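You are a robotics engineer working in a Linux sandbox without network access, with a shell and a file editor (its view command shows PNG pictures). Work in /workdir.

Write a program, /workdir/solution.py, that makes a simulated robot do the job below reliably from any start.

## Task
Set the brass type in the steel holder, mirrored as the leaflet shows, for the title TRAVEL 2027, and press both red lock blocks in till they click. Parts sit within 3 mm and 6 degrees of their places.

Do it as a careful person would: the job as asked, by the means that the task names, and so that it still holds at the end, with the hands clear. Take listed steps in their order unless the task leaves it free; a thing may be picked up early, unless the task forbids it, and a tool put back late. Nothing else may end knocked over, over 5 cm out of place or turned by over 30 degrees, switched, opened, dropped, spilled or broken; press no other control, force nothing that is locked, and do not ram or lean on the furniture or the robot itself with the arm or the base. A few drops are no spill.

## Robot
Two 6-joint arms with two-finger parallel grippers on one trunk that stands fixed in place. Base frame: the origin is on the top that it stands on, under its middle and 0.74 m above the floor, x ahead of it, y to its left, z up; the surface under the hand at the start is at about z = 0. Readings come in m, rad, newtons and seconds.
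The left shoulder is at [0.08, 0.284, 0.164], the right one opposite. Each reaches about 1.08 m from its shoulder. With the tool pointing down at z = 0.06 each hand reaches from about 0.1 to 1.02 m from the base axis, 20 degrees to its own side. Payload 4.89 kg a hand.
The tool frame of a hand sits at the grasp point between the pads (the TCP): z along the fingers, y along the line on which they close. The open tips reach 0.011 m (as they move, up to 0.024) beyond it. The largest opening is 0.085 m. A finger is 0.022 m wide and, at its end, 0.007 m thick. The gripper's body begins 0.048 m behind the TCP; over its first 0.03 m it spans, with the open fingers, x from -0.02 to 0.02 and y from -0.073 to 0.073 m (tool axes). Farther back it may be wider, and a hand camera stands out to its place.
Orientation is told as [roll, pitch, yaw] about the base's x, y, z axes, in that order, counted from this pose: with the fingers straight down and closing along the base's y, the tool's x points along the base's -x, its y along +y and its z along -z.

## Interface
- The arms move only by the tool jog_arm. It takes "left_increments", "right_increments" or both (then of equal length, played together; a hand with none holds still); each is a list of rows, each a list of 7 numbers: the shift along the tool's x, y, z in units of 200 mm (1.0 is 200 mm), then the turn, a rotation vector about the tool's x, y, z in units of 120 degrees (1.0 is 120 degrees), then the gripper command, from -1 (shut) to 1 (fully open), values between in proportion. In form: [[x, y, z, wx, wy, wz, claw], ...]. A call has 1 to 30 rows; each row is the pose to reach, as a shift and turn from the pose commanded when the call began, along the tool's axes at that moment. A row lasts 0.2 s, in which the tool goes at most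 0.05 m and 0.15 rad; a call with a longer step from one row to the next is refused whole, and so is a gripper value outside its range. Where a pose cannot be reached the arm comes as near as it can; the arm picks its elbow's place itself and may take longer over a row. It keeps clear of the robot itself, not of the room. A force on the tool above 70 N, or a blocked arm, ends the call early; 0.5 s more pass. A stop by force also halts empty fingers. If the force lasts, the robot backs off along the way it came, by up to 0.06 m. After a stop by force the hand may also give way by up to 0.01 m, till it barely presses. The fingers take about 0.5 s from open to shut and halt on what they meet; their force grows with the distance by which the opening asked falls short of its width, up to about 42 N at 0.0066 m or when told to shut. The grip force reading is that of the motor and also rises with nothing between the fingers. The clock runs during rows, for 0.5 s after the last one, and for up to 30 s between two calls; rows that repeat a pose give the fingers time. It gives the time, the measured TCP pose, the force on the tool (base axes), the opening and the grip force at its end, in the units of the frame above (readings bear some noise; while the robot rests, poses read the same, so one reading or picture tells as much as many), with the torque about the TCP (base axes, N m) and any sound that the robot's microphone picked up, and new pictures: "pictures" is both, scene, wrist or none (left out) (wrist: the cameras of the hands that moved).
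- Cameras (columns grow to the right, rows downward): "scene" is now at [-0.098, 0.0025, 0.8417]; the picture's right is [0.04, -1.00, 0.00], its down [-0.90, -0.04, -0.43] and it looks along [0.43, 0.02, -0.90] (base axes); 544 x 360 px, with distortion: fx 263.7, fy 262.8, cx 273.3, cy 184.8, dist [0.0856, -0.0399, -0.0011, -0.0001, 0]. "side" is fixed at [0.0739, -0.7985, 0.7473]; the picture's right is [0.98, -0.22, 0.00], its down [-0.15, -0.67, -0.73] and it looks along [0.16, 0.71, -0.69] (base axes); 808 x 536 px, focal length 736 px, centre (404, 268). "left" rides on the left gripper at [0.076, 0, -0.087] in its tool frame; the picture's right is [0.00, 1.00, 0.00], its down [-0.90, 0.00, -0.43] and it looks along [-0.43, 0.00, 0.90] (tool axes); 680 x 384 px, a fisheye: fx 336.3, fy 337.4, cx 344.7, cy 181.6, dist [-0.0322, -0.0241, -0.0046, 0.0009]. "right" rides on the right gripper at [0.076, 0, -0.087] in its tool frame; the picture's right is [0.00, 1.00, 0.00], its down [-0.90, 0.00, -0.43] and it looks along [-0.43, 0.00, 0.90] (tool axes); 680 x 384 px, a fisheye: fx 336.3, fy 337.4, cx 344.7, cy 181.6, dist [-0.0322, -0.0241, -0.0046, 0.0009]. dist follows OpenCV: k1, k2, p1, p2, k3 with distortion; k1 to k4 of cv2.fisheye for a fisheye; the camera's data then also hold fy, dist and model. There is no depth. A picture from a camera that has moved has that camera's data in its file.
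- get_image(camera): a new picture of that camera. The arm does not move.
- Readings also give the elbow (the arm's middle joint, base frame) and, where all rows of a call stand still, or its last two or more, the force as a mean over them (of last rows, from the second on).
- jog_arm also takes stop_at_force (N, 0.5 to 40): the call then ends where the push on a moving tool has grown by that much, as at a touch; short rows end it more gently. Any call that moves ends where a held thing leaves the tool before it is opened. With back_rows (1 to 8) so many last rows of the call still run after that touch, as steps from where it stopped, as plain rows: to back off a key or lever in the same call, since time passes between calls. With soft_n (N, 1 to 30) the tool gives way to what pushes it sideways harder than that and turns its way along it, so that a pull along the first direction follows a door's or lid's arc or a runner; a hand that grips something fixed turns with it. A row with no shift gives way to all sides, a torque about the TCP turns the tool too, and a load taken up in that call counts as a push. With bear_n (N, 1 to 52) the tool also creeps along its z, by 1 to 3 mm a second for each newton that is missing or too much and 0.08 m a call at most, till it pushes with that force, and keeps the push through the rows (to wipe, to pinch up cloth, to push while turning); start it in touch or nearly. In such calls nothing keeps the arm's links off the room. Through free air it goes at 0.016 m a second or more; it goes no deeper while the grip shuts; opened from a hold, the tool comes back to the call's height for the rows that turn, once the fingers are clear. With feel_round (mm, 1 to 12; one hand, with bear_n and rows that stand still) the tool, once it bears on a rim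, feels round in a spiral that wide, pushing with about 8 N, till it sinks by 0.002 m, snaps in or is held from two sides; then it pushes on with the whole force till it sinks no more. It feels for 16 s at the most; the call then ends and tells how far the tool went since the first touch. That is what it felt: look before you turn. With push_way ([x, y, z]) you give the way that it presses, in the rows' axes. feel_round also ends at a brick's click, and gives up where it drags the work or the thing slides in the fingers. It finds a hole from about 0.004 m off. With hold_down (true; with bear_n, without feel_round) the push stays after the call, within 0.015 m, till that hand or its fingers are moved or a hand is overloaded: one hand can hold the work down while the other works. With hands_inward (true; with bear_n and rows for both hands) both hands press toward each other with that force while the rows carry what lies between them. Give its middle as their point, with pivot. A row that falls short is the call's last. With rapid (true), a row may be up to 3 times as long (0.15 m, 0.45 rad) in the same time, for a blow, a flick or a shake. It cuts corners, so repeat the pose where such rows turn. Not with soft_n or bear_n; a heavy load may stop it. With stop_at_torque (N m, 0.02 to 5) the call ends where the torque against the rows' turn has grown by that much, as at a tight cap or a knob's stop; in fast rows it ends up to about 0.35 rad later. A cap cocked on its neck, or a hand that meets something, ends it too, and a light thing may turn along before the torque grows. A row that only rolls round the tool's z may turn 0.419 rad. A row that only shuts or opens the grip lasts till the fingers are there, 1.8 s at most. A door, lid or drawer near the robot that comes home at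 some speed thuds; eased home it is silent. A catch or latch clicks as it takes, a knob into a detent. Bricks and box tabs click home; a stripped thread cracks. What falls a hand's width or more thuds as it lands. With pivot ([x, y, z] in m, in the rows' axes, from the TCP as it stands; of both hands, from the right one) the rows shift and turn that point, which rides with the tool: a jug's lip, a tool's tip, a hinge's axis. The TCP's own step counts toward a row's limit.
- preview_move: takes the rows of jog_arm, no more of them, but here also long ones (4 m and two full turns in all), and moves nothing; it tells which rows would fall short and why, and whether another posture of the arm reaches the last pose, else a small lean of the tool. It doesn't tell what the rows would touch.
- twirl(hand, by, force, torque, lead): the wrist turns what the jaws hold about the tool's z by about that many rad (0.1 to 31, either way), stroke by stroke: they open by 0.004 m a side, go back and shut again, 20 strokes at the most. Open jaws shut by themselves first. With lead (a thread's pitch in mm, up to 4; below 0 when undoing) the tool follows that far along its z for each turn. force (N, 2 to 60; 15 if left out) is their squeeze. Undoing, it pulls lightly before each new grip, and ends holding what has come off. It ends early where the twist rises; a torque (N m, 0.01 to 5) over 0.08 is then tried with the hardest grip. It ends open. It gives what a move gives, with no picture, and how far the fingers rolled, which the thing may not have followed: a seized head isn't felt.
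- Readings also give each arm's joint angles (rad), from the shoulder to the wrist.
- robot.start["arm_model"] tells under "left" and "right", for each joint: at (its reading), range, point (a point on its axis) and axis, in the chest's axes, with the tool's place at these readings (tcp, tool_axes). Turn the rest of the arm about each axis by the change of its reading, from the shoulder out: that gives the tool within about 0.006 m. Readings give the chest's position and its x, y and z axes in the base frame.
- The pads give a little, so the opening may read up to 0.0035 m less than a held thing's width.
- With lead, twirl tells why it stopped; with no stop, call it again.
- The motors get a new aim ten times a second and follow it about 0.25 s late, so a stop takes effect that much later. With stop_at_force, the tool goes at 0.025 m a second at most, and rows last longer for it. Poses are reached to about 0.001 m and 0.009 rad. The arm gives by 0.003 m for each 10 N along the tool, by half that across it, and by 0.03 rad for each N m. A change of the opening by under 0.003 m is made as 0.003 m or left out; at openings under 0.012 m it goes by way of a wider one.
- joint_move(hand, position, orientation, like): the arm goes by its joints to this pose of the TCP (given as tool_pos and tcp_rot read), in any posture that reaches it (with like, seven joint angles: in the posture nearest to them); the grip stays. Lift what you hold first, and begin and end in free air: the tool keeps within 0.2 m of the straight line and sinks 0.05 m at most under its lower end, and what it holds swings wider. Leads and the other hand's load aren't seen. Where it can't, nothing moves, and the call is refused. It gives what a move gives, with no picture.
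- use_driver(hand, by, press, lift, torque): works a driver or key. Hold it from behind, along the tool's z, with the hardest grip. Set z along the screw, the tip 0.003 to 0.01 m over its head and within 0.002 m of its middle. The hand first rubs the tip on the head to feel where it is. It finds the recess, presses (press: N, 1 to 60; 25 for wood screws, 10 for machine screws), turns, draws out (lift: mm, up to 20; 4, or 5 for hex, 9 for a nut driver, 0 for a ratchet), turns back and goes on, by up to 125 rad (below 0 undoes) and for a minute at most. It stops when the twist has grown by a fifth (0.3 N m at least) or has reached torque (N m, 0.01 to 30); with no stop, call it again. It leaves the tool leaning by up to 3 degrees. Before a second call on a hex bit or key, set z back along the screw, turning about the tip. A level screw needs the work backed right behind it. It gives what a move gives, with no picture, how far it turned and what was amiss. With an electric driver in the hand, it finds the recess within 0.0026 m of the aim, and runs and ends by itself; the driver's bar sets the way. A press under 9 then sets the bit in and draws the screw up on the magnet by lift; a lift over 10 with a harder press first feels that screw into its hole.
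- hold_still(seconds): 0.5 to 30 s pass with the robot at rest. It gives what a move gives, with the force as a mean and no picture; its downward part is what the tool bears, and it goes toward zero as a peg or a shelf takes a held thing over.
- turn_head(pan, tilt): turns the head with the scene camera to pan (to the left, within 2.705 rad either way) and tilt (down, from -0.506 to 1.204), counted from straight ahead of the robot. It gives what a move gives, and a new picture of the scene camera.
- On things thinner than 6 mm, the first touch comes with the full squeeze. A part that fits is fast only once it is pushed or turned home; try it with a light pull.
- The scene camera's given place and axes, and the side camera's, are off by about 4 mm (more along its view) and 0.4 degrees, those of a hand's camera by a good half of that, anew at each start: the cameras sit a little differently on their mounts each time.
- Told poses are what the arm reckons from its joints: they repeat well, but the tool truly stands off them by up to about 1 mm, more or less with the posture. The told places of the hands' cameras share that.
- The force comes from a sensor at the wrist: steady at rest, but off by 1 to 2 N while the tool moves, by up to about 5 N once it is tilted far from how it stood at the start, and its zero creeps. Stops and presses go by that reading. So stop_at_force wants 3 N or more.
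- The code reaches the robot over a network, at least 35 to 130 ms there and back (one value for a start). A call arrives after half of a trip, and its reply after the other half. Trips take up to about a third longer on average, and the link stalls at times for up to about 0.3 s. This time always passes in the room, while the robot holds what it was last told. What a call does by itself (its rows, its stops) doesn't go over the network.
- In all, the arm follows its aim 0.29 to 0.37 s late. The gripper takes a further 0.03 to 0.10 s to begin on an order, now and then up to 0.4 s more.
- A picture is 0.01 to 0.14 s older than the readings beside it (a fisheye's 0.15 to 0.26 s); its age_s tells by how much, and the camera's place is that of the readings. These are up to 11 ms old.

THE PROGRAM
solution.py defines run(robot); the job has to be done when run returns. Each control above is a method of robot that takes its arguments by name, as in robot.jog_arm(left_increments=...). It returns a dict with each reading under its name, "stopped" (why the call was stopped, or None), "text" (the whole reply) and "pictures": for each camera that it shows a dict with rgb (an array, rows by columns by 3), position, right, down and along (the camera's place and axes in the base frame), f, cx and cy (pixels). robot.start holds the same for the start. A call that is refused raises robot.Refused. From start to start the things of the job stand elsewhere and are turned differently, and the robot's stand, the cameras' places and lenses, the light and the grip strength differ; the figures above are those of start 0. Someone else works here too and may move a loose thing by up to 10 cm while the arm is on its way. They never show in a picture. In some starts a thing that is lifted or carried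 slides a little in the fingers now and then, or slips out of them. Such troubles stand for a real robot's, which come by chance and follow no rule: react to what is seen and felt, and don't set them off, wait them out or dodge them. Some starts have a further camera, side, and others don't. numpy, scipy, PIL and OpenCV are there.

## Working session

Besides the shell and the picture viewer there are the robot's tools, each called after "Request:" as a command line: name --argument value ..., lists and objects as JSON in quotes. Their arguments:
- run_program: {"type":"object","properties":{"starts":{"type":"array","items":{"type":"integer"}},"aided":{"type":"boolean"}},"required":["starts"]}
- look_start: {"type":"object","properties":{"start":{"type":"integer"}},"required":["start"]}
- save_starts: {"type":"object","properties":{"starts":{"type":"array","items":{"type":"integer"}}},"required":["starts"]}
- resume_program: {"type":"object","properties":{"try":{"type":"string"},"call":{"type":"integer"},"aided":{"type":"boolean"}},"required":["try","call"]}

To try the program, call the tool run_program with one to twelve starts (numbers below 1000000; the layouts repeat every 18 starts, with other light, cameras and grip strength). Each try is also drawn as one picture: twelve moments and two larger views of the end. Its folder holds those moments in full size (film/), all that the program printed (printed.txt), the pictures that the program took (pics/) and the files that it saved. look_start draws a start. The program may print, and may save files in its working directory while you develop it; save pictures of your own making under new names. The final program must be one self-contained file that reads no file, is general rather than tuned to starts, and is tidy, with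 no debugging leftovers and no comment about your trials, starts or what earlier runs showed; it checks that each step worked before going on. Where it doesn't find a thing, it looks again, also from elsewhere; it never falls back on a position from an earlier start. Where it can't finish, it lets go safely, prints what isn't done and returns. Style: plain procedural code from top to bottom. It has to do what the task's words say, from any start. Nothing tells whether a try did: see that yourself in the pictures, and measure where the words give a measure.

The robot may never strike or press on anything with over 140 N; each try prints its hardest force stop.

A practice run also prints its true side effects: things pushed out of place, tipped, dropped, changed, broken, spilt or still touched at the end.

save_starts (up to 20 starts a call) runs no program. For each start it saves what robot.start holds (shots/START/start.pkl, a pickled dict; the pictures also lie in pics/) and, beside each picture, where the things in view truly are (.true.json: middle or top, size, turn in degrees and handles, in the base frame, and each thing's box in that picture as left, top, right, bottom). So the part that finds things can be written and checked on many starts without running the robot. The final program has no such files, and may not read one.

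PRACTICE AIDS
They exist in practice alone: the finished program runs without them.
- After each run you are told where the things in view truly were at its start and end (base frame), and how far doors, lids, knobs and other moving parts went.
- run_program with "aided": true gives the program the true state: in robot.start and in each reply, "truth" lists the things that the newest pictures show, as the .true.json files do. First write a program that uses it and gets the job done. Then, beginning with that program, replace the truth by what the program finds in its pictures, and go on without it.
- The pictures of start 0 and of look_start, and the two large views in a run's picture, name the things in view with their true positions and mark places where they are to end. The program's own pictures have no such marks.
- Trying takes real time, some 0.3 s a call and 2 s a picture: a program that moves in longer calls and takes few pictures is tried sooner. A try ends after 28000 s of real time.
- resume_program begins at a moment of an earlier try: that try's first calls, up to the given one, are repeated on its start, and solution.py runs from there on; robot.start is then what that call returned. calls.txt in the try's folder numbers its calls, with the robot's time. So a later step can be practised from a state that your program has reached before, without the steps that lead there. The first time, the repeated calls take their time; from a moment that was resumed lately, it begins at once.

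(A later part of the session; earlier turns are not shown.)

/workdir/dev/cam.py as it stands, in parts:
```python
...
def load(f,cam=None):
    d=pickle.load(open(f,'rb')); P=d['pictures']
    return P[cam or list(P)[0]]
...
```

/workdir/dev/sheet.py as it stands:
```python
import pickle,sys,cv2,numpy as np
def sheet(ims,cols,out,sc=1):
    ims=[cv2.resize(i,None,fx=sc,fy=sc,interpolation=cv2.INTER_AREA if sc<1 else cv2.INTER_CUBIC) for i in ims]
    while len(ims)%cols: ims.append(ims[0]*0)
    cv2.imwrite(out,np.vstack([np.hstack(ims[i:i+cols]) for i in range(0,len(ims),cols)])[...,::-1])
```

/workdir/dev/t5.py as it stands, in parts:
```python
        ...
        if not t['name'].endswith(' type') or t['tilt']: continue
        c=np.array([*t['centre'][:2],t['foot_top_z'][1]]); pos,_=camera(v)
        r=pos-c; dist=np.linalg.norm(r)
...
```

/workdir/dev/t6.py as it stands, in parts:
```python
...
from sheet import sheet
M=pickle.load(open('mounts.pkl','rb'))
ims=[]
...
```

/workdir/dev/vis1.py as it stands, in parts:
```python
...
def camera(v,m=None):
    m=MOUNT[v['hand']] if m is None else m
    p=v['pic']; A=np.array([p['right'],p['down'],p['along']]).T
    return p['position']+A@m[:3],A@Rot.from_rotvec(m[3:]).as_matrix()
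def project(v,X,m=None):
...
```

View /tmp/a.png

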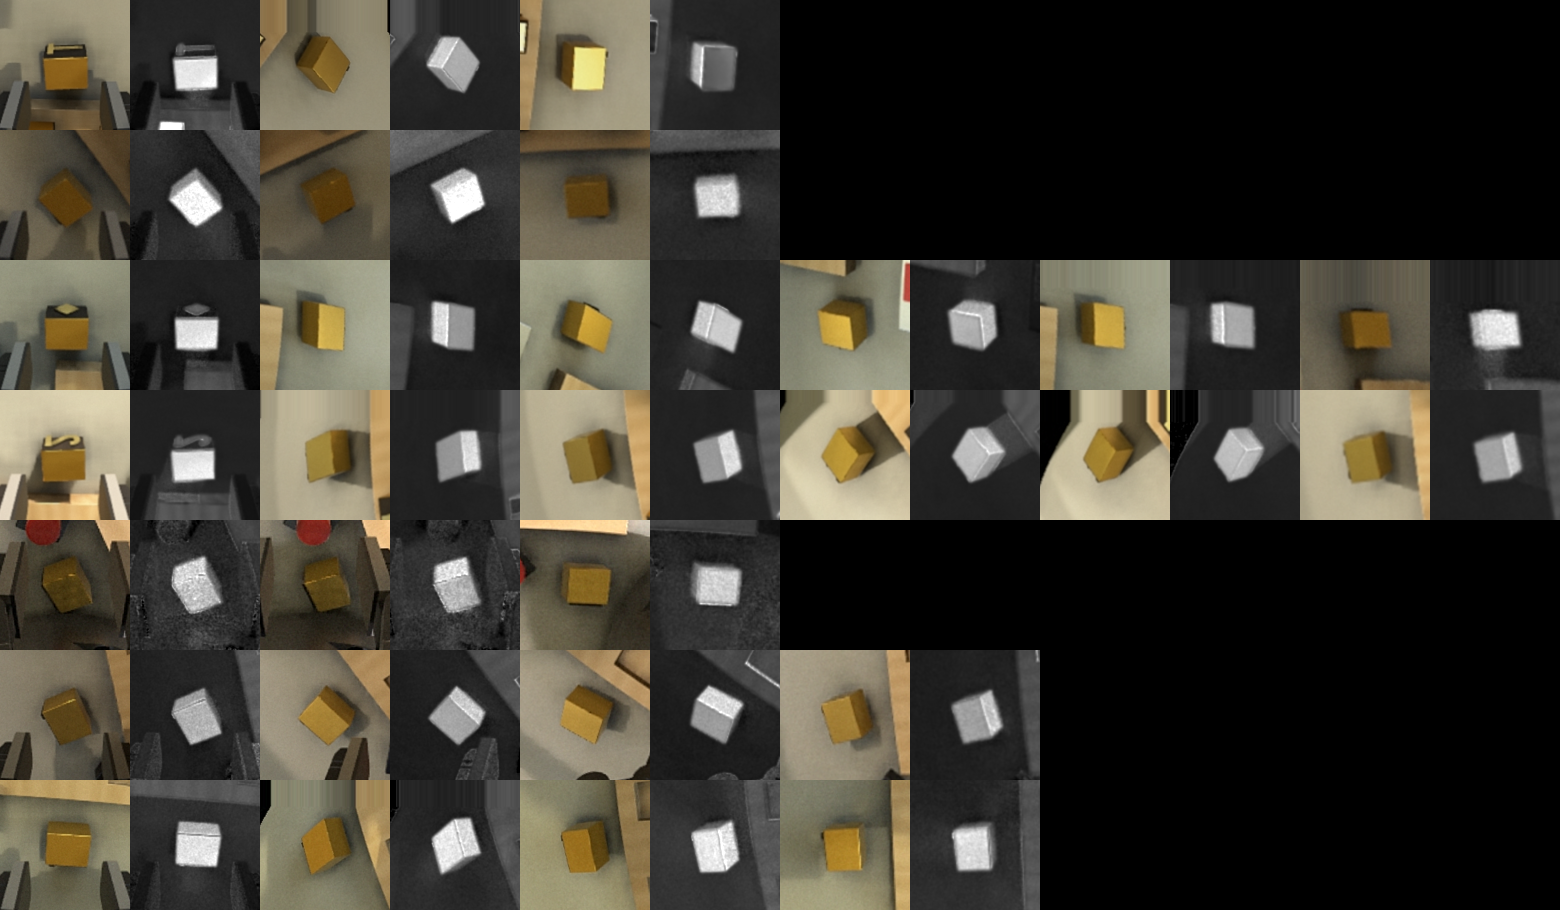

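```bash
mkdir -p /workdir/src; cd /workdir/src; cat > a_head.py <<'E'
"""Set TRAVEL 2027 mirrored in the steel holder and press both red lock blocks home."""
from types import SimpleNamespace

import cv2
import numpy as np
from scipy.optimize import minimize
from scipy.spatial.transform import Rotation

MM = 0.001
DEG = np.pi / 180
UP = np.array([0.0, 0.0, 1.0])
SIDE = {"left": 1, "right": -1}

# The rows as the leaflet sets them, each from the plain end of its channel to the red mark.
# The holder's x runs along the channels away from the red marks, its y toward the handle.
ROWS = [(22 * MM, ["T", "R", "A", "V", "E", "L", "lock"]),
        (-22 * MM, ["diamond", "2", "0", "2", "7", "diamond", "lock"])]
RIM_Z, FLOOR_Z, CHANNEL_END = 28 * MM, 18 * MM, 66 * MM
RESTING_HEIGHTS = (0.0, 8 * MM, FLOOR_Z, RIM_Z)

# A part's x runs along the row, its y toward the head of the glyph, its z out of the face.
TYPE_SIZE = np.array([18, 25, 23]) * MM
LOCK_SIZE = np.array([22, 25, 26]) * MM
KNOB_WIDTH = 16 * MM

# Outlines of the mirrored glyphs as x, y pairs in tenths of a millimetre; a second list is a hole.
GLYPHS = {
    "T": [[-75, 105, 75, 105, 75, 69, 19, 69, 19, -105, -19, -105, -19, 69, -75, 69]],
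    "R": [[72, 105, -20, 105, -40, 98, -57, 84, -68, 57, -67, 22, -55, -3, -35, -20, -75, -105,
           -36, -105, -1, -26, 37, -26, 37, -105, 72, -105],
          [37, 70, -10, 70, -30, 60, -35, 35, -30, 18, -17, 9, 37, 9]],
    "A": [[-19, 105, 19, 105, 75, -105, 42, -105, 28, -52, -28, -52, -42, -105, -75, -105],
          [0, 64, 22, -18, -22, -18]],
    "V": [[-74, 105, -40, 105, 0, -60, 40, 105, 74, 105, 18, -105, -18, -105]],
    "E": [[-59, 105, 65, 105, 65, -105, -65, -105, -65, -70, 30, -70, 30, -16, -53, -16, -53, 19,
           30, 19, 30, 70, -59, 70]],
    "L": [[28, 105, 65, 105, 65, -105, -65, -105, -65, -68, 28, -68]],
    "2": [[-23, 104, -46, 95, -64, 78, -71, 62, -71, 28, -50, -2, 2, -46, 22, -69, -75, -69,
           -75, -105, 75, -105, 75, -74, 62, -54, 36, -26, -12, 14, -28, 36, -25, 59, -15, 69,
           13, 68, 30, 44, 70, 46, 62, 74, 44, 93, 16, 105]],
    "0": [[0, 105, -38, 96, -59, 75, -71, 43, -75, 0, -71, -43, -59, -75, -38, -96, 0, -105,
           38, -96, 59, -75, 71, -43, 75, 0, 71, 43, 59, 75, 38, 96],
          [0, 72, 20, 63, 29, 38, 29, -38, 20, -63, 0, -72, -20, -63, -29, -38, -29, 38, -20, 63]],
    "7": [[-75, 105, 75, 105, 75, 68, -30, 68, 2, 20, 30, -36, 40, -74, 41, -105, -2, -105,
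           -6, -64, -16, -30, -32, 4, -75, 70]],
    "diamond": [[0, 76, 75, 0, 0, -76, -75, 0]],
}
SAME_BOTH_WAYS = ("0", "diamond", "lock")

# What the program has learnt so far in this run.
state = SimpleNamespace(mount={hand: np.zeros(6) for hand in SIDE})


# ---------------------------------------------------------------- geometry

def wrap(angle):
    return (angle + np.pi) % (2 * np.pi) - np.pi


def about_z(angle):
    c, s = np.cos(angle), np.sin(angle)
    return np.array([[c, -s, 0], [s, c, 0], [0, 0, 1.0]])


def about(vector):
    return Rotation.from_rotvec(vector).as_matrix()


def heading(vector):
    return np.arctan2(vector[1], vector[0])


def apart(a, b):
    """Distance of two points seen from above."""
    return np.hypot(a[0] - b[0], a[1] - b[1])


def grid(width, height, step):
    """Points of a level rectangle around the origin, laid out like a picture."""
    x, y = (np.arange(round(s / step)) - (round(s / step) - 1) / 2 for s in (width, height))
    x, y = np.meshgrid(x * step, -y * step)
    return np.stack([x, y, 0 * x], -1)


def settle(residuals, start, steps, rounds=8):
    """Least squares by Gauss-Newton, with difference steps large enough for sampled pictures."""
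    x, steps = np.array(start, float), np.array(steps)
    for _ in range(rounds):
        slopes = np.array([residuals(x + d) - residuals(x - d) for d in np.diag(steps)]).T / 2
        move = np.linalg.lstsq(slopes, -residuals(x), rcond=None)[0]
        x += steps * move / max(1, abs(move).max() / 8)
        if abs(move).max() < 0.05:
            break
    return x


def new_part(kind, centre, axes, score=0.0):
    """A type, a lock block, or (kind "brass") a type whose glyph has not been read."""
    return SimpleNamespace(kind=kind, centre=np.array(centre, float), axes=axes, score=score)


def size_of(part):
    return LOCK_SIZE if part.kind == "lock" else TYPE_SIZE


def half_height(part):
    return abs(part.axes[2]) @ size_of(part) / 2


def is_upright(part):
    return part.axes[2, 2] > 0.9


def nudged(part, change):
    """The part shifted by change[:3] and turned about the vertical by change[3]."""
    return new_part(part.kind, part.centre + change[:3], about_z(change[3]) @ part.axes, part.score)


E
cat > b_vision.py <<'E'
# ---------------------------------------------------------------- hand cameras

def make_view(picture, hand, opening):
    """A hand camera's picture, with the colour channels that the fits work on."""
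    rgb = picture["rgb"].astype(np.float32)
    r, g, b = cv2.split(cv2.GaussianBlur(rgb, (0, 0), 0.6) + 6)
    light, brass = np.log(r + g + b), np.log(g / b)
    channels = {"light": light, "dark": -light, "glyph": np.sqrt(r + g),
                "red": np.clip((r - g) / (r + g), 0.2, 0.6) * 3, "paint": (r - g) / 100,
                "brass": np.clip(brass - np.percentile(brass[20:220, 120:560], 30), 0.1, 0.8)}
    return SimpleNamespace(picture=picture, hand=hand, opening=opening, channels=channels, eye=None)


def camera(view, mount=None):
    """Place and axes of the camera, corrected for how it really sits on its mount."""
    mount = state.mount[view.hand] if mount is None else mount
    if view.eye is None or view.eye[0] is not mount:
        axes = np.array([view.picture[name] for name in ("right", "down", "along")]).T
        view.eye = (mount, view.picture["position"] + axes @ mount[:3], axes @ about(mount[3:]))
    return view.eye[1:]


def fisheye_stretch(angle, k):
    t = angle * angle
    return 1 + t * (k[0] + t * (k[1] + t * (k[2] + t * k[3])))


def project(view, points):
    eye, axes = camera(view)
    lens = view.picture
    seen = (points - eye) @ axes
    radius = np.hypot(seen[..., 0], seen[..., 1]) + 1e-12
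    angle = np.minimum(np.arctan2(radius, seen[..., 2]), 1.3)
    scale = angle * fisheye_stretch(angle, lens["dist"]) / radius
    return seen[..., :2] * scale[..., None] * [lens["f"], lens["fy"]] + [lens["cx"], lens["cy"]]


def on_plane(view, pixels, z, mount=None):
    """Where the rays through these pixels meet the level plane at height z."""
    eye, axes = camera(view, mount)
    lens = view.picture
    bent = (pixels - np.array([lens["cx"], lens["cy"]])) / [lens["f"], lens["fy"]]
    angle = radius = np.linalg.norm(bent, axis=-1, keepdims=True) + 1e-12
    for _ in range(6):
        angle = radius / fisheye_stretch(angle, lens["dist"])
    rays = np.concatenate([bent / radius * np.sin(angle), np.cos(angle)], -1) @ axes.T
    return eye + rays * ((z - eye[2]) / rays[..., 2])[..., None]


def along_ray(view, point, z):
    """The point at height z that the camera sees in the same direction as this one."""
    eye = camera(view)[0]
    return eye + (point - eye) * (z - eye[2]) / (point[2] - eye[2])


def sample(view, channel, pixels):
    rows = np.float32(pixels).reshape(-1, pixels.shape[-2], 2)
    values = cv2.remap(view.channels[channel], rows, None, cv2.INTER_LINEAR,
                       borderMode=cv2.BORDER_REPLICATE)
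    return values.reshape(pixels.shape[:-1])


def in_sight(view, pixels):
    """Whether pixels lie in the lens's circle and are not hidden by the fingers."""
    across, down = pixels[..., 0] - view.picture["cx"], pixels[..., 1]
    between_fingers = (abs(across) < view.opening * 1150) & (down < 330)
    return (np.hypot(across, down - 182) < 320) & (down > 2) & ((down < 222) | between_fingers)


def blobs(view, channel, level, least):
    """Pixel lists of the patches in which a channel exceeds the level."""
    mask = np.uint8(view.channels[channel] > level)
    count, labels, stats, middles = cv2.connectedComponentsWithStats(
        cv2.morphologyEx(mask, cv2.MORPH_OPEN, np.ones((3, 3))))
    return [np.argwhere(labels == i)[:, ::-1].astype(float) for i in range(1, count)
            if stats[i, cv2.CC_STAT_AREA] >= least and in_sight(view, middles[i])]


def views_of(views, point, slant=50 * DEG):
    """The views that show a point from fairly above, the nearest first."""
    def shows(view):
        eye = camera(view)[0]
        around = point + grid(24 * MM, 24 * MM, 12 * MM)
        return (apart(eye, point) < np.tan(slant) * (eye[2] - point[2])
                and in_sight(view, project(view, around)).all())
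    return sorted(filter(shows, views), key=lambda v: np.linalg.norm(camera(v)[0] - point))


# ---------------------------------------------------------------- the holder

OUTER_EDGE, CHANNEL_EDGE, MARK_EDGE = range(3)


def holder_edges():
    """Points on the edges of the holder's top, their outward normals and the sort of edge."""
    boxes = [(0, 0, 78, 47, 14, 8, OUTER_EDGE)]
    for y in (-22, 22):
        boxes += [(0, y, 66, 13, 12, 4, CHANNEL_EDGE), (-72.5, y, 3.5, 9, 4, 6, MARK_EDGE)]
    edges = []
    for x, y, half_x, half_y, along, across, sort in boxes:
        for sign in (-1, 1):
            edges += [(x + t, y + sign * half_y, 0, sign, sort)
                      for t in np.linspace(-1, 1, along) * max(half_x - 8, 1.4)]
            edges += [(x + sign * half_x, y + t, sign, 0, sort)
                      for t in np.linspace(-0.6, 0.6, across) * half_y]
    edges = np.array(edges, float)
    sorts = edges[:, 4]
    heights = RIM_Z + (sorts == MARK_EDGE) * 0.3 * MM
    return np.c_[edges[:, :2] * MM, heights], np.c_[edges[:, 2:4], 0 * sorts], sorts


EDGE_POINTS, EDGE_NORMALS, EDGE_SORTS = holder_edges()


def on_holder(holder, points):
    """Base coordinates of points given in the frame of a holder at (x, y, yaw)."""
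    return np.array(points) @ about_z(holder[2]).T + [holder[0], holder[1], 0]


def in_holder(holder, point):
    return (point - np.array([holder[0], holder[1], 0])) @ about_z(holder[2])


def hidden_by(view, pixels, parts):
    """Which of the pixels the given parts cover."""
    mask = np.zeros(view.picture["rgb"].shape[:2], np.uint8)
    for part in parts:
        corners = (np.indices((2, 2, 2)).reshape(3, -1).T - 0.5) * (size_of(part) + 3 * MM)
        outline = cv2.convexHull(np.int32(project(view, part.centre + corners @ part.axes.T)))
        cv2.fillConvexPoly(mask, outline, 1)
    column, row = np.int32(np.clip(pixels, 0, np.array(mask.shape[::-1]) - 1)).T
    return mask[row, column] > 0


def edge_matches(view, holder, reach, covers):
    """Search across each model edge: which should show, which were found, and at what pixel."""
    points, normals = on_holder(holder, EDGE_POINTS), EDGE_NORMALS @ about_z(holder[2]).T
    offsets = np.arange(-reach, reach, 0.1 * MM)
    pixels = project(view, points[:, None] + normals[:, None] * offsets[:, None])
    sorts = EDGE_SORTS[:, None]
    profile = np.where(sorts == MARK_EDGE, -sample(view, "paint", pixels), sample(view, "light", pixels))
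    slope = np.gradient(cv2.GaussianBlur(profile, (13, 1), 2), 0.1, axis=1)
    slope = np.where(sorts == OUTER_EDGE, abs(slope), slope)
    best = slope.argmax(1)
    wall_shows = ((camera(view)[0] - points) * normals).sum(1) < -12 * MM
    expected = (in_sight(view, pixels).all(1) & ((EDGE_SORTS != CHANNEL_EDGE) | wall_shows)
                & ~hidden_by(view, pixels[:, len(offsets) // 2], covers))
    found = expected & (slope.max(1) > 0.06) & (best > 1) & (best < len(offsets) - 2)
    return expected, found, pixels[np.arange(len(points)), best]


def fit_holder(views, holder, reaches, covers=(), calibrate=False):
    """Refine the holder's (x, y, yaw), and the camera's mount if asked; also give the share of
    its edges that fit."""
    hand = views[0].hand
    mount_play = np.array([3, 3, 4, 4, 4, 0.5]) * MM
    for reach in np.array(reaches) * MM:
        matches = [edge_matches(view, holder, reach, covers) for view in views]

        def misses(x):
            points, normals = on_holder(x, EDGE_POINTS), EDGE_NORMALS @ about_z(x[2]).T
            mount = x[3:] if calibrate else None
            return np.concatenate([
                ((on_plane(view, pixels[found], points[found, 2], mount) - points[found])
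                 * normals[found]).sum(1) for view, (_, found, pixels) in zip(views, matches)]) / MM

        x = np.r_[holder, state.mount[hand]] if calibrate else np.array(holder)
        for _ in range(4):
            weights = 1 / np.hypot(1, misses(x) / max(0.3, reach / MM / 4))
            x = settle(lambda y: np.r_[misses(y) * weights, (y[:3] - holder) * 20,
                                       y[3:] / mount_play[:len(y) - 3]], x, [MM] * len(x), 1)
        holder = x[:3]
        if calibrate:
            state.mount[hand] = x[3:]
    expected = sum(match[0].sum() for match in matches)
    return holder, (abs(misses(x)) < 0.5).sum() / max(expected, 60)


def find_holder(views, covers=()):
    """The holder's (x, y, yaw) from its pair of red marks and its edges, or None."""
    best, best_share = None, 0.5
    for view in views:
        marks = []
        for pixels in blobs(view, "red", 1.05, 25):
            points = on_plane(view, pixels, RIM_Z)
            short, long = np.sqrt(abs(np.linalg.eigvalsh(np.cov(points[:, :2].T))) * 12) / MM
            if 4 < short < 10.5 and 14 < long < 22:
                marks.append(points.mean(0))
        for a, b in [(a, b) for a in marks for b in marks if abs(apart(a, b) - 44 * MM) < 4 * MM]:
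            yaw = heading(a - b) - 90 * DEG
            middle = (a + b) / 2 + 72.5 * MM * about_z(yaw)[:, 0]
            holder, share = fit_holder([view], [middle[0], middle[1], yaw], [4, 2, 1.2], covers)
            if share > best_share:
                best, best_share = holder, share
    return best


# ---------------------------------------------------------------- reading glyphs

def glyph_picture(kind, width, height, step):
    """The glyph, bright on dark, in a picture of that size and pixel pitch."""
    fine = np.zeros((round(height / MM * 10), round(width / MM * 10)), np.float32)
    middle = np.array(fine.shape[::-1]) // 2
    cv2.fillPoly(fine, [np.int32(np.reshape(line, (-1, 2)) * [1, -1] + middle) for line in GLYPHS[kind]], 1)
    return cv2.resize(cv2.GaussianBlur(fine, (0, 0), 4), grid(width, height, step).shape[1::-1],
                      interpolation=cv2.INTER_AREA)


def standardised(values):
    values = values.ravel() - values.mean()
    return values / (np.linalg.norm(values) + 1e-6)


FACE_POINTS = grid(16.2 * MM, 22.8 * MM, 0.6 * MM).reshape(-1, 3) + UP * TYPE_SIZE[2] / 2
FINE_GLYPHS = {kind: standardised(glyph_picture(kind, 16.2 * MM, 22.8 * MM, 0.6 * MM)) for kind in GLYPHS}
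COARSE_GLYPHS = {kind: glyph_picture(kind, 16 * MM, 23 * MM, MM) for kind in GLYPHS}


def face_values(view, part):
    return standardised(sample(view, "glyph", project(view, part.centre + FACE_POINTS @ part.axes.T)))


def fit_glyph(views, part):
    """Refine an upright type's place; its score is the correlation in the two best views."""
    def residuals(change):
        moved = nudged(part, change)
        return np.concatenate([face_values(view, moved) - FINE_GLYPHS[part.kind] for view in views]
                              + [change[2:3] * 5])
    part = nudged(part, settle(residuals, np.zeros(4), [0.25 * MM, 0.25 * MM, 0.5 * MM, DEG]))
    part.score = np.mean(sorted(face_values(view, part) @ FINE_GLYPHS[part.kind] for view in views)[-2:])
    return part


def glyph_guesses(view, middle, width):
    """Rough matches of all glyphs in a square around the middle, the best first."""
    guesses = []
    square = grid(width, width, MM)
    for yaw in np.arange(0, 180, 10) * DEG:
        points = middle + square @ about_z(yaw).T
        flat = sample(view, "glyph", project(view, points))
        lively = cv2.blur(flat * flat, (16, 23)) > 1.015 * cv2.blur(flat, (16, 23)) ** 2
        for kind, template in COARSE_GLYPHS.items():
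            for turn in (0,) if kind in SAME_BOTH_WAYS else (0, 2):
                match = cv2.matchTemplate(flat, np.rot90(template, turn).copy(), cv2.TM_CCOEFF_NORMED)
                peaks = (match > 0.62) & (match == cv2.dilate(match, np.ones((9, 9)))) & lively[11:-11, 8:-7]
                for row, column in np.argwhere(peaks):
                    face = points[row + 11, column + 7:column + 9].mean(0)
                    guesses.append(new_part(kind, face - UP * TYPE_SIZE[2] / 2,
                                            about_z(yaw + turn * 90 * DEG), match[row, column]))
    return sorted(guesses, key=lambda guess: -guess.score)


def read_types(views, middle=None, width=0.32):
    """All upright types that the views show, or those around a given point."""
    found = []
    lift = UP * TYPE_SIZE[2] / 2
    for view in views:
        eye = camera(view)[0]
        around = [eye[0], eye[1], 27 * MM] if middle is None else middle
        tried = []
        for guess in glyph_guesses(view, around, width):
            face = guess.centre + lift
            known = [along_ray(view, part.centre + lift, face[2]) for part in found if part.score > 0.9]
            if (not views_of([view], face) or any(apart(face, point) < 9 * MM for point in known)
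                    or sum(apart(face, point) < 9 * MM for point in tried) >= 4):
                continue
            tried.append(face)
            guess = fit_glyph([view], guess)
            if guess.score < 0.78:
                continue
            others = [other for other in views_of(views, face) if other is not view][:2]
            starts = [along_ray(view, guess.centre + lift, z + TYPE_SIZE[2]) - lift for z in RESTING_HEIGHTS]
            fits = [fit_glyph([view] + others, new_part(guess.kind, start, guess.axes)) for start in starts]
            found += [fit for fit in fits if fit.score > 0.8 and -5 * MM < fit.centre[2] - lift[2] < 35 * MM]
    return best_of(found)


def best_of(parts):
    """Of parts that claim the same place, keep the one with the best score."""
    kept = []
    for part in sorted(parts, key=lambda p: -p.score):
        if all(apart(part.centre, other.centre) > 14 * MM for other in kept):
            kept.append(part)
    return kept


# ---------------------------------------------------------------- outlines of blocks

def prism(corners, bottom, top, channel, top_coloured=True):
    """Points on a prism's edges, with the two faces that meet there, for outline_score."""
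    corners = np.array(corners, float)
    ahead = np.roll(corners, -1, 0) - corners
    walls = np.c_[ahead[:, 1], -ahead[:, 0], 0 * ahead[:, 0]]
    cap = UP if top_coloured else 0 * UP
    samples = []
    for i, corner in enumerate(corners):
        low, high, run = np.r_[corner, bottom], np.r_[corner, top], np.r_[ahead[i], 0]
        for start, edge, left, right in [(low, run, walls[i], -UP), (high, run, cap, walls[i]),
                                         (low, high - low, walls[i - 1], walls[i])]:
            count = max(1, round(np.linalg.norm(edge) / 3))
            samples += [((start + edge * (k + 0.5) / count) * MM, edge / count * MM, left, right)
                        for k in range(count)]
    return channel, np.array(samples)


def rectangle(half_x, half_y):
    return [(half_x, -half_y), (half_x, half_y), (-half_x, half_y), (-half_x, -half_y)]


KNOB_CIRCLE = [8 * about_z(angle)[:2, 0] for angle in np.arange(0, 360, 22.5) * DEG]
SHAPES = {"brass": [prism(rectangle(9, 12.5), -11.5, 10, "brass", top_coloured=False)],
          "lock": [prism(KNOB_CIRCLE, -1, 13, "red"), prism(rectangle(11, 12.5), -13, -1, "dark")]}
RESTING_WAYS = [np.eye(3), about([0, 90 * DEG, 0]), about([90 * DEG, 0, 0]), about([180 * DEG, 0, 0])]


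def outline_score(views, part, blur):
    """How well the part's coloured outlines show in the views: 1 if all of them do."""
    offsets = np.array([0.4, 1.0])[:, None, None] * blur
    scores = []
    for channel, samples in SHAPES["lock" if part.kind == "lock" else "brass"]:
        offset, edge, left, right = (samples @ part.axes.T).transpose(1, 0, 2)
        points = part.centre + offset
        support, length = 0.0, 1e-9
        for view in views:
            sight = camera(view)[0] - points
            side = 1.0 * ((sight * left).sum(1) > 0) - ((sight * right).sum(1) > 0)
            rim = side != 0
            pixels, ahead = project(view, np.array([points[rim], points[rim] + edge[rim]]))
            step = np.linalg.norm(ahead - pixels, axis=1) + 1e-9
            inward = (ahead - pixels)[:, ::-1] * [1, -1] * (side[rim] / step)[:, None]
            inner, outer = pixels + offsets * inward, pixels - offsets * inward
            contrast = (sample(view, channel, inner) - sample(view, channel, outer)).mean(0)
            weight = step * in_sight(view, pixels)
            if channel == "dark":
                weight *= sample(view, "red", pixels) < 1.2
            support += weight @ np.tanh(contrast / 0.4)
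            length += weight.sum()
        scores.append(support / max(length, 40))
    return np.mean(scores)


def fit_outline(views, part, blurs=(4, 1.5)):
    """Refine a part's place and turn about the vertical by its outlines."""
    for blur in blurs:
        simplex = np.vstack([np.zeros(4), np.diag([0.4 * MM, 0.4 * MM, 0.6 * MM, 2 * DEG]) * blur])
        best = minimize(lambda x: (x[2] * 20) ** 2 - outline_score(views, nudged(part, x), blur), simplex[0],
                        method="Nelder-Mead", options={"initial_simplex": simplex, "xatol": 1e-3,
                                                       "fatol": 2e-3, "maxfev": 150})
        part = nudged(part, best.x)
    part.score = outline_score(views, part, blurs[-1])
    return part


def fit_resting(views, kind, centre):
    """Fits of a part near this centre for each way it can rest, the best first."""
    fits = []
    for way in RESTING_WAYS:
        turns = np.arange(0, 180 if abs(way[2, 2]) > 0.5 else 360, 15) * DEG
        guesses = [new_part(kind, centre, about_z(turn) @ way) for turn in turns]
        best = fit_outline(views, max(guesses, key=lambda g: outline_score(views, g, 6)), (6, 3))
        quarters = [0, 1] if abs(way[2, 2]) > 0.5 else [0, 1, 2, 3]
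        fits += [fit_outline(views, nudged(best, [0, 0, 0, k * 90 * DEG]), (3, 1.5)) for k in quarters]
    return sorted(fits, key=lambda fit: -fit.score)


def find_blocks(views, known, middle=None, reach=0.05):
    """Lock blocks and unread types in the views, besides the known parts."""
    found = []
    for kind, channel, level in (("lock", "red", 1.3), ("brass", "brass", 0.5)):
        patches = [(view, pixels[~hidden_by(view, pixels, known)])
                   for view in views for pixels in blobs(view, channel, level, 100)]
        tried = []
        for view, pixels in sorted(patches, key=lambda patch: -len(patch[1])):
            if len(pixels) < 100 or hidden_by(view, pixels, found).mean() > 0.5:
                continue
            points = on_plane(view, pixels, 18 * MM)
            point, spread = points.mean(0), np.sqrt(abs(np.linalg.eigvalsh(np.cov(points[:, :2].T))))
            if (not views_of([view], point) or spread[0] < 3 * MM or spread[1] > 16 * MM
                    or any(apart(point, other) < 10 * MM for other in tried)
                    or middle is not None and apart(point, middle) > reach):
                continue
            tried.append(point)
            near = [view] + [other for other in views_of(views, point) if other is not view][:2]
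            drop = UP * 6 * MM * (kind == "lock")
            guesses = [new_part(kind, along_ray(view, point, z + 11 * MM + drop[2]) - drop,
                                about_z(turn) @ RESTING_WAYS[kind == "brass"])
                       for z in RESTING_HEIGHTS for turn in np.arange(0, 180, 22.5) * DEG]
            rough = fit_outline(near, max(guesses, key=lambda g: outline_score(near, g, 7)), (7, 4))
            if rough.score > 0.3:
                fit = fit_resting(near, kind, rough.centre)[0]
                if fit.score > 0.45 and -6 * MM < fit.centre[2] - half_height(fit) < 35 * MM:
                    found.append(fit)
    return best_of(found)


E
cat > /workdir/dev/load.py <<'E'
import pickle,time,sys,glob,os
exec(''.join(open(f).read() for f in sorted(glob.glob('/workdir/src/[a-z]_*.py'))))
from sheet import sheet
NAMES={'letter t type':'T','letter r type':'R','letter a type':'A','letter v type':'V','letter e type':'E','letter l type':'L','diamond type':'diamond','figure two type':'2','figure nought type':'0','figure seven type':'7','red lock block':'lock'}
def compare(parts,T,verbose=False):
    out=[]
    for p in parts:
        t=min([t for t in T if t['name'] in NAMES],key=lambda t:apart(t['centre'],p.centre))
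        d=(p.centre-t['centre'])*1000; k=NAMES[t['name']]
        e=np.degrees(wrap(heading(p.axes[:,0] if is_upright(p) else p.axes[:,2])-np.radians(t['yaw'])))
        if k in SAME_BOTH_WAYS and not t['tilt']: e=(e+90)%180-90
        bad=np.linalg.norm(d)>3 or abs(e)>2.5 or (k!=p.kind and not t['tilt']) or (t['tilt']==0)!=is_upright(p) or p.score<(0.88 if p.kind in GLYPHS else 0.6)
        if bad or verbose: print('    ','BAD' if bad else '   ',p.kind,k,t['tilt'],p.centre.round(3),'err',d.round(1),round(e,1),'up',p.axes[2].round(1),'score',round(p.score,2))
        out.append(id(t))
    return out
E
cat > /workdir/dev/t7.py <<'E'
from load import *
for s in map(int,sys.argv[1:]):
    F=pickle.load(open(f'../runs/009_start{s}/data.pkl','rb')); seen=[]
    hd=[t for t in F['T'] if 'holder' in t['name']][0]
    y=np.radians(hd['yaw']); c=np.array(hd['centre'])-0.025*np.array([-np.sin(y),np.cos(y),0])
    for h in ['right','left']:
        state.mount[h]=np.zeros(6); t0=time.time()
        V=[make_view(d['pic'],h,d['g']) for d in F['D'] if d['tag']=='calib' and d['hand']==h]
        q=find_holder(V)
        q,sh=fit_holder(V,q,[6,4,3,2,1.2,1],calibrate=True)
        print(s,h,((q[:2]-c[:2])*1000).round(1),np.degrees(wrap(q[2]-y)).round(2),round(sh,2),(state.mount[h]*1000).round(1),round(time.time()-t0,1))
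        V=[make_view(d['pic'],h,d['g']) for d in F['D'] if d['tag']=='survey' and d['hand']==h]
        t0=time.time(); P=read_types(V); t1=time.time(); B=find_blocks(V,P); t2=time.time()
        seen+=compare(P,F['T'])+compare(B,F['T'],True); print('    time',round(t1-t0,1),round(t2-t1,1),len(P),len(B),np.round([p.score for p in P],2))
    print('  missing',[(t['name'],t['centre']) for t in F['T'] if t['name'] in NAMES and id(t) not in seen])
E
cd /workdir/dev; python3 t7.py 1 6
```

```text
1 right [-0.2  1.1] 0.15 0.94 [ 1.3 -0.2 -1.1 -4.4  0.4  0. ] 0.3
     BAD A A 0 [0.173 0.165 0.021] err [0.7 0.2 1.3] -0.8 up [0. 0. 1.] score 0.88
         lock lock 0 [0.173 0.217 0.023] err [0.5 0.2 1.9] 0.8 up [0. 0. 1.] score 0.77
    time 3.5 1.2 5 1 [0.96 0.95 0.94 0.91 0.88]
1 left [1.1 1. ] 0.13 0.88 [ 2.8  0.8 -1.  -3.6 -1.5 -0. ] 0.2
     BAD 7 7 0 [ 0.161 -0.273  0.021] err [1.7 1.  0.6] -0.9 up [0. 0. 1.] score 0.82
         lock lock 0 [ 0.229 -0.431  0.011] err [ 1.  -0.6 -1.6] -1.1 up [0. 0. 1.] score 0.79
    time 4.0 1.2 6 1 [0.98 0.97 0.95 0.93 0.92 0.82]
  missing [('letter t type', [0.115, 0.131, 0.009])]
6 right [0.  0.6] -0.23 0.9 [ 0.  -0.8 -1.9  1.7  3.8  0. ] 0.3
     BAD 2 2 0 [0.171 0.409 0.014] err [ 0.3 -0.1  1.5] -0.1 up [0. 0. 1.] score 0.83
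     BAD T T 0 [0.221 0.265 0.02 ] err [ 0.2  0.7 -0. ] 1.0 up [0. 0. 1.] score 0.82
         lock lock 0 [0.236 0.414 0.013] err [ 0.1  1.5 -0.4] -0.1 up [0. 0. 1.] score 0.74
     BAD brass diamond 90 [0.104 0.192 0.009] err [ 1.5  0.5 -0.2] 89.2 up [ 0.  0. -1.] score 0.6
    time 4.0 1.7 5 2 [0.93 0.93 0.9  0.83 0.82]
6 left [ 1.2 -1. ] -0.55 0.88 [ 1.8 -0.5 -0.4  0.7  3.7  0. ] 0.3
     BAD L L 0 [ 0.131 -0.273  0.009] err [-0.4 -1.7 -2.8] -0.2 up [0. 0. 1.] score 0.94
     BAD diamond diamond 0 [ 0.228 -0.174  0.02 ] err [ 1.1 -0.9 -0.4] -0.3 up [0. 0. 1.] score 0.83
         lock lock 0 [ 0.168 -0.227  0.022] err [ 0.7 -0.4  0.8] -1.1 up [0. 0. 1.] score 0.75
     BAD brass 7 90 [ 0.216 -0.281  0.008] err [ 1.9 -0.7 -1.2] -141.9 up [ 0.  0. -1.] score 0.63
    time 3.5 1.7 5 2 [0.94 0.93 0.9  0.89 0.83]
  missing []
```

```bash
cd /workdir/dev; python3 t7.py 9 11 > /tmp/o1 & cd /workdir/dev; python3 t7.py 12 13 > /tmp/o2; wait; cat /tmp/o1 /tmp/o2
```

```text
9 right [ -5.2 144. ] -179.76 0.58 [ 0.8  1.9 -1.5 -1.5  2.   0. ] 0.3
         lock lock 0 [0.159 0.318 0.02 ] err [ 0.1  0.3 -0.7] 0.2 up [0. 0. 1.] score 0.69
    time 3.3 1.6 6 1 [0.96 0.94 0.93 0.93 0.93 0.89]
9 left [ 1.2 -1.5] 0.21 0.88 [ 0.8 -1.8  0.1 -0.6  0.8 -0. ] 0.2
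     BAD L L 0 [ 0.16  -0.227  0.02 ] err [ 0.8 -0.9 -0.2] 0.6 up [0. 0. 1.] score 0.81
         lock lock 0 [ 0.16  -0.278  0.023] err [ 1.5 -0.3  2. ] 1.4 up [0. 0. 1.] score 0.76
     BAD brass 7 0 [ 0.159 -0.175  0.023] err [ 0.5 -1.3  2.6] 179.1 up [0. 0. 1.] score 0.52
    time 3.4 2.5 3 2 [0.95 0.95 0.81]
  missing [('letter v type', [0.221, -0.174, 0.02]), ('figure two type', [0.1, -0.138, 0.009])]
11 right [ 0.1 -0.1] -0.01 0.95 [-1.9  0.8 -3.1 -2.3  3.  -0. ] 0.3
     BAD diamond diamond 0 [0.221 0.162 0.019] err [-0.2 -0.1 -1.2] 0.2 up [0. 0. 1.] score 0.86
         lock lock 0 [0.205 0.367 0.011] err [-0.3  0.8 -2. ] -0.3 up [0. 0. 1.] score 0.75
     BAD brass E 90 [0.156 0.376 0.006] err [-1.5  1.1 -3.2] 90.3 up [ 0.  0. -1.] score 0.61
     BAD brass A 0 [0.159 0.265 0.021] err [-0.2 -0.5  1.5] -179.3 up [0. 0. 1.] score 0.52
    time 3.7 2.1 3 3 [0.94 0.92 0.86]
11 left [-1.5  0.6] -0.01 0.91 [-1.4 -1.8 -0.4 -2.   0.4 -0. ] 0.3
     BAD L L 0 [ 0.14  -0.322  0.009] err [-2.9  0.2 -3.5] 0.5 up [0. 0. 1.] score 0.99
     BAD V V 0 [ 0.22  -0.174  0.02 ] err [-1.1  0.4 -0. ] -0.9 up [0. 0. 1.] score 0.82
     BAD 7 7 0 [ 0.158 -0.174  0.019] err [-1.4 -0.2 -0.9] -0.9 up [0. 0. 1.] score 0.8
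         lock lock 0 [ 0.24  -0.327  0.013] err [-1.2  0.9  0.4] 0.3 up [0. 0. 1.] score 0.85
    time 3.7 1.0 6 1 [0.99 0.97 0.93 0.91 0.82 0.8 ]
  missing [('figure nought type', [0.221, 0.266, 0.02])]
12 right [0.  0.6] 0.24 0.91 [-1.7 -0.7  2.7 -6.3  3.4 -0. ] 0.3
     BAD T T 0 [0.245 0.361 0.013] err [-0.   0.2  0.6] 0.1 up [0. 0. 1.] score 0.87
         lock lock 0 [0.159 0.318 0.022] err [0.3 0.3 1.2] -0.5 up [0. 0. 1.] score 0.75
    time 3.4 1.1 6 1 [0.95 0.92 0.91 0.9  0.89 0.87]
12 left [ 1.  -0.3] 0.37 0.91 [ 1.5 -1.  -3.9 -1.9 -1.2 -0. ] 0.2
     BAD V V 0 [ 0.222 -0.175  0.02 ] err [ 1.1 -0.9  0.2] -1.7 up [0. 0. 1.] score 0.82
         lock lock 0 [ 0.126 -0.321  0.012] err [ 0.7 -1.3 -0.5] -0.0 up [0. 0. 1.] score 0.75
    time 3.2 1.4 5 1 [0.96 0.96 0.92 0.9  0.82]
  missing [('letter l type', [0.102, -0.266, 0.009])]
13 right [1.1 0.2] -0.08 0.9 [-1.  -1.7  0.4 -0.5  0.5  0. ] 0.3
     BAD A A 0 [0.159 0.166 0.02 ] err [0.3 0.3 0.2] -1.2 up [0. 0. 1.] score 0.86
         lock lock 0 [0.251 0.261 0.013] err [ 0.8  0.7 -0.3] 1.2 up [0. 0. 1.] score 0.7
     BAD brass T 90 [0.275 0.138 0.008] err [-0.8  1.4 -0.6] -2.3 up [-1.  0.  0.] score 0.59
    time 2.9 1.5 5 2 [0.97 0.95 0.94 0.93 0.86]
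13 left [-134.4   49.3] 179.29 0.52 [-0.7  1.7 -2.4 -1.1  1.5 -0. ] 0.3
     BAD L L 0 [ 0.241 -0.429  0.014] err [0.  0.4 2. ] -0.2 up [0. 0. 1.] score 0.84
     BAD 7 7 0 [ 0.159 -0.276  0.018] err [ 0.  -1.8 -1.8] -0.6 up [0. 0. 1.] score 0.84
     BAD R R 0 [ 0.175 -0.417  0.013] err [0.7 0.1 1.3] -0.4 up [0. 0. 1.] score 0.81
         lock lock 0 [ 0.16  -0.378  0.023] err [1.  0.3 2.4] -1.1 up [0. 0. 1.] score 0.79
    time 3.7 1.6 5 1 [0.97 0.92 0.84 0.84 0.81]
  missing [('letter v type', [0.221, -0.274, 0.02])]
```

```bash
cd /workdir/dev; cat > t8.py <<'E'
from load import *
M=pickle.load(open('mounts.pkl','rb'))
R=[]
for s in [1,6,9,11,12,13]:
    F=pickle.load(open(f'../runs/009_start{s}/data.pkl','rb'))
    for d in F['D']:
        h=d['hand']; state.mount[h]=M[s,h]; v=make_view(d['pic'],h,d['g'])
        for t in F['T']:
            if NAMES.get(t['name']) not in GLYPHS or t['tilt']: continue
            p=new_part(NAMES[t['name']],[*t['centre'][:2],t['foot_top_z'][1]-0.0115],about_z(np.radians(t['yaw'])))
            if not views_of([v],p.centre+UP*.0115): continue
            p=fit_glyph([v],p); r=camera(v)[0]-p.centre-UP*.0115
            uv=project(v,p.centre+UP*.0115+grid(.026,.032,.00025)@p.axes.T).astype(np.float32)
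            R.append((p.score,np.degrees(np.arctan2(np.hypot(*r[:2]),r[2])),np.linalg.norm(r),cv2.remap(d['pic']['rgb'],uv,None,cv2.INTER_CUBIC)))
R.sort(key=lambda r:r[0]); ims=[]
for r in R[:60]:
    im=r[3].copy(); cv2.putText(im,'%.2f %d %d'%(r[0],r[1],r[2]*1000),(0,10),0,0.4,(0,255,0)); ims.append(im)
sheet(ims,12,'/tmp/a.png',1.2)
A=np.array([r[:3] for r in R])
for a in range(0,50,10):
    m=(A[:,1]>=a)&(A[:,1]<a+10); print(a,m.sum(),np.percentile(A[m,0],[0,10,50]).round(2))
E
python3 t8.py
```

```text
0 17 [0.96 0.97 0.99]
10 36 [0.93 0.96 0.98]
20 58 [0.89 0.94 0.96]
30 79 [0.68 0.88 0.93]
40 129 [0.29 0.7  0.85]
```

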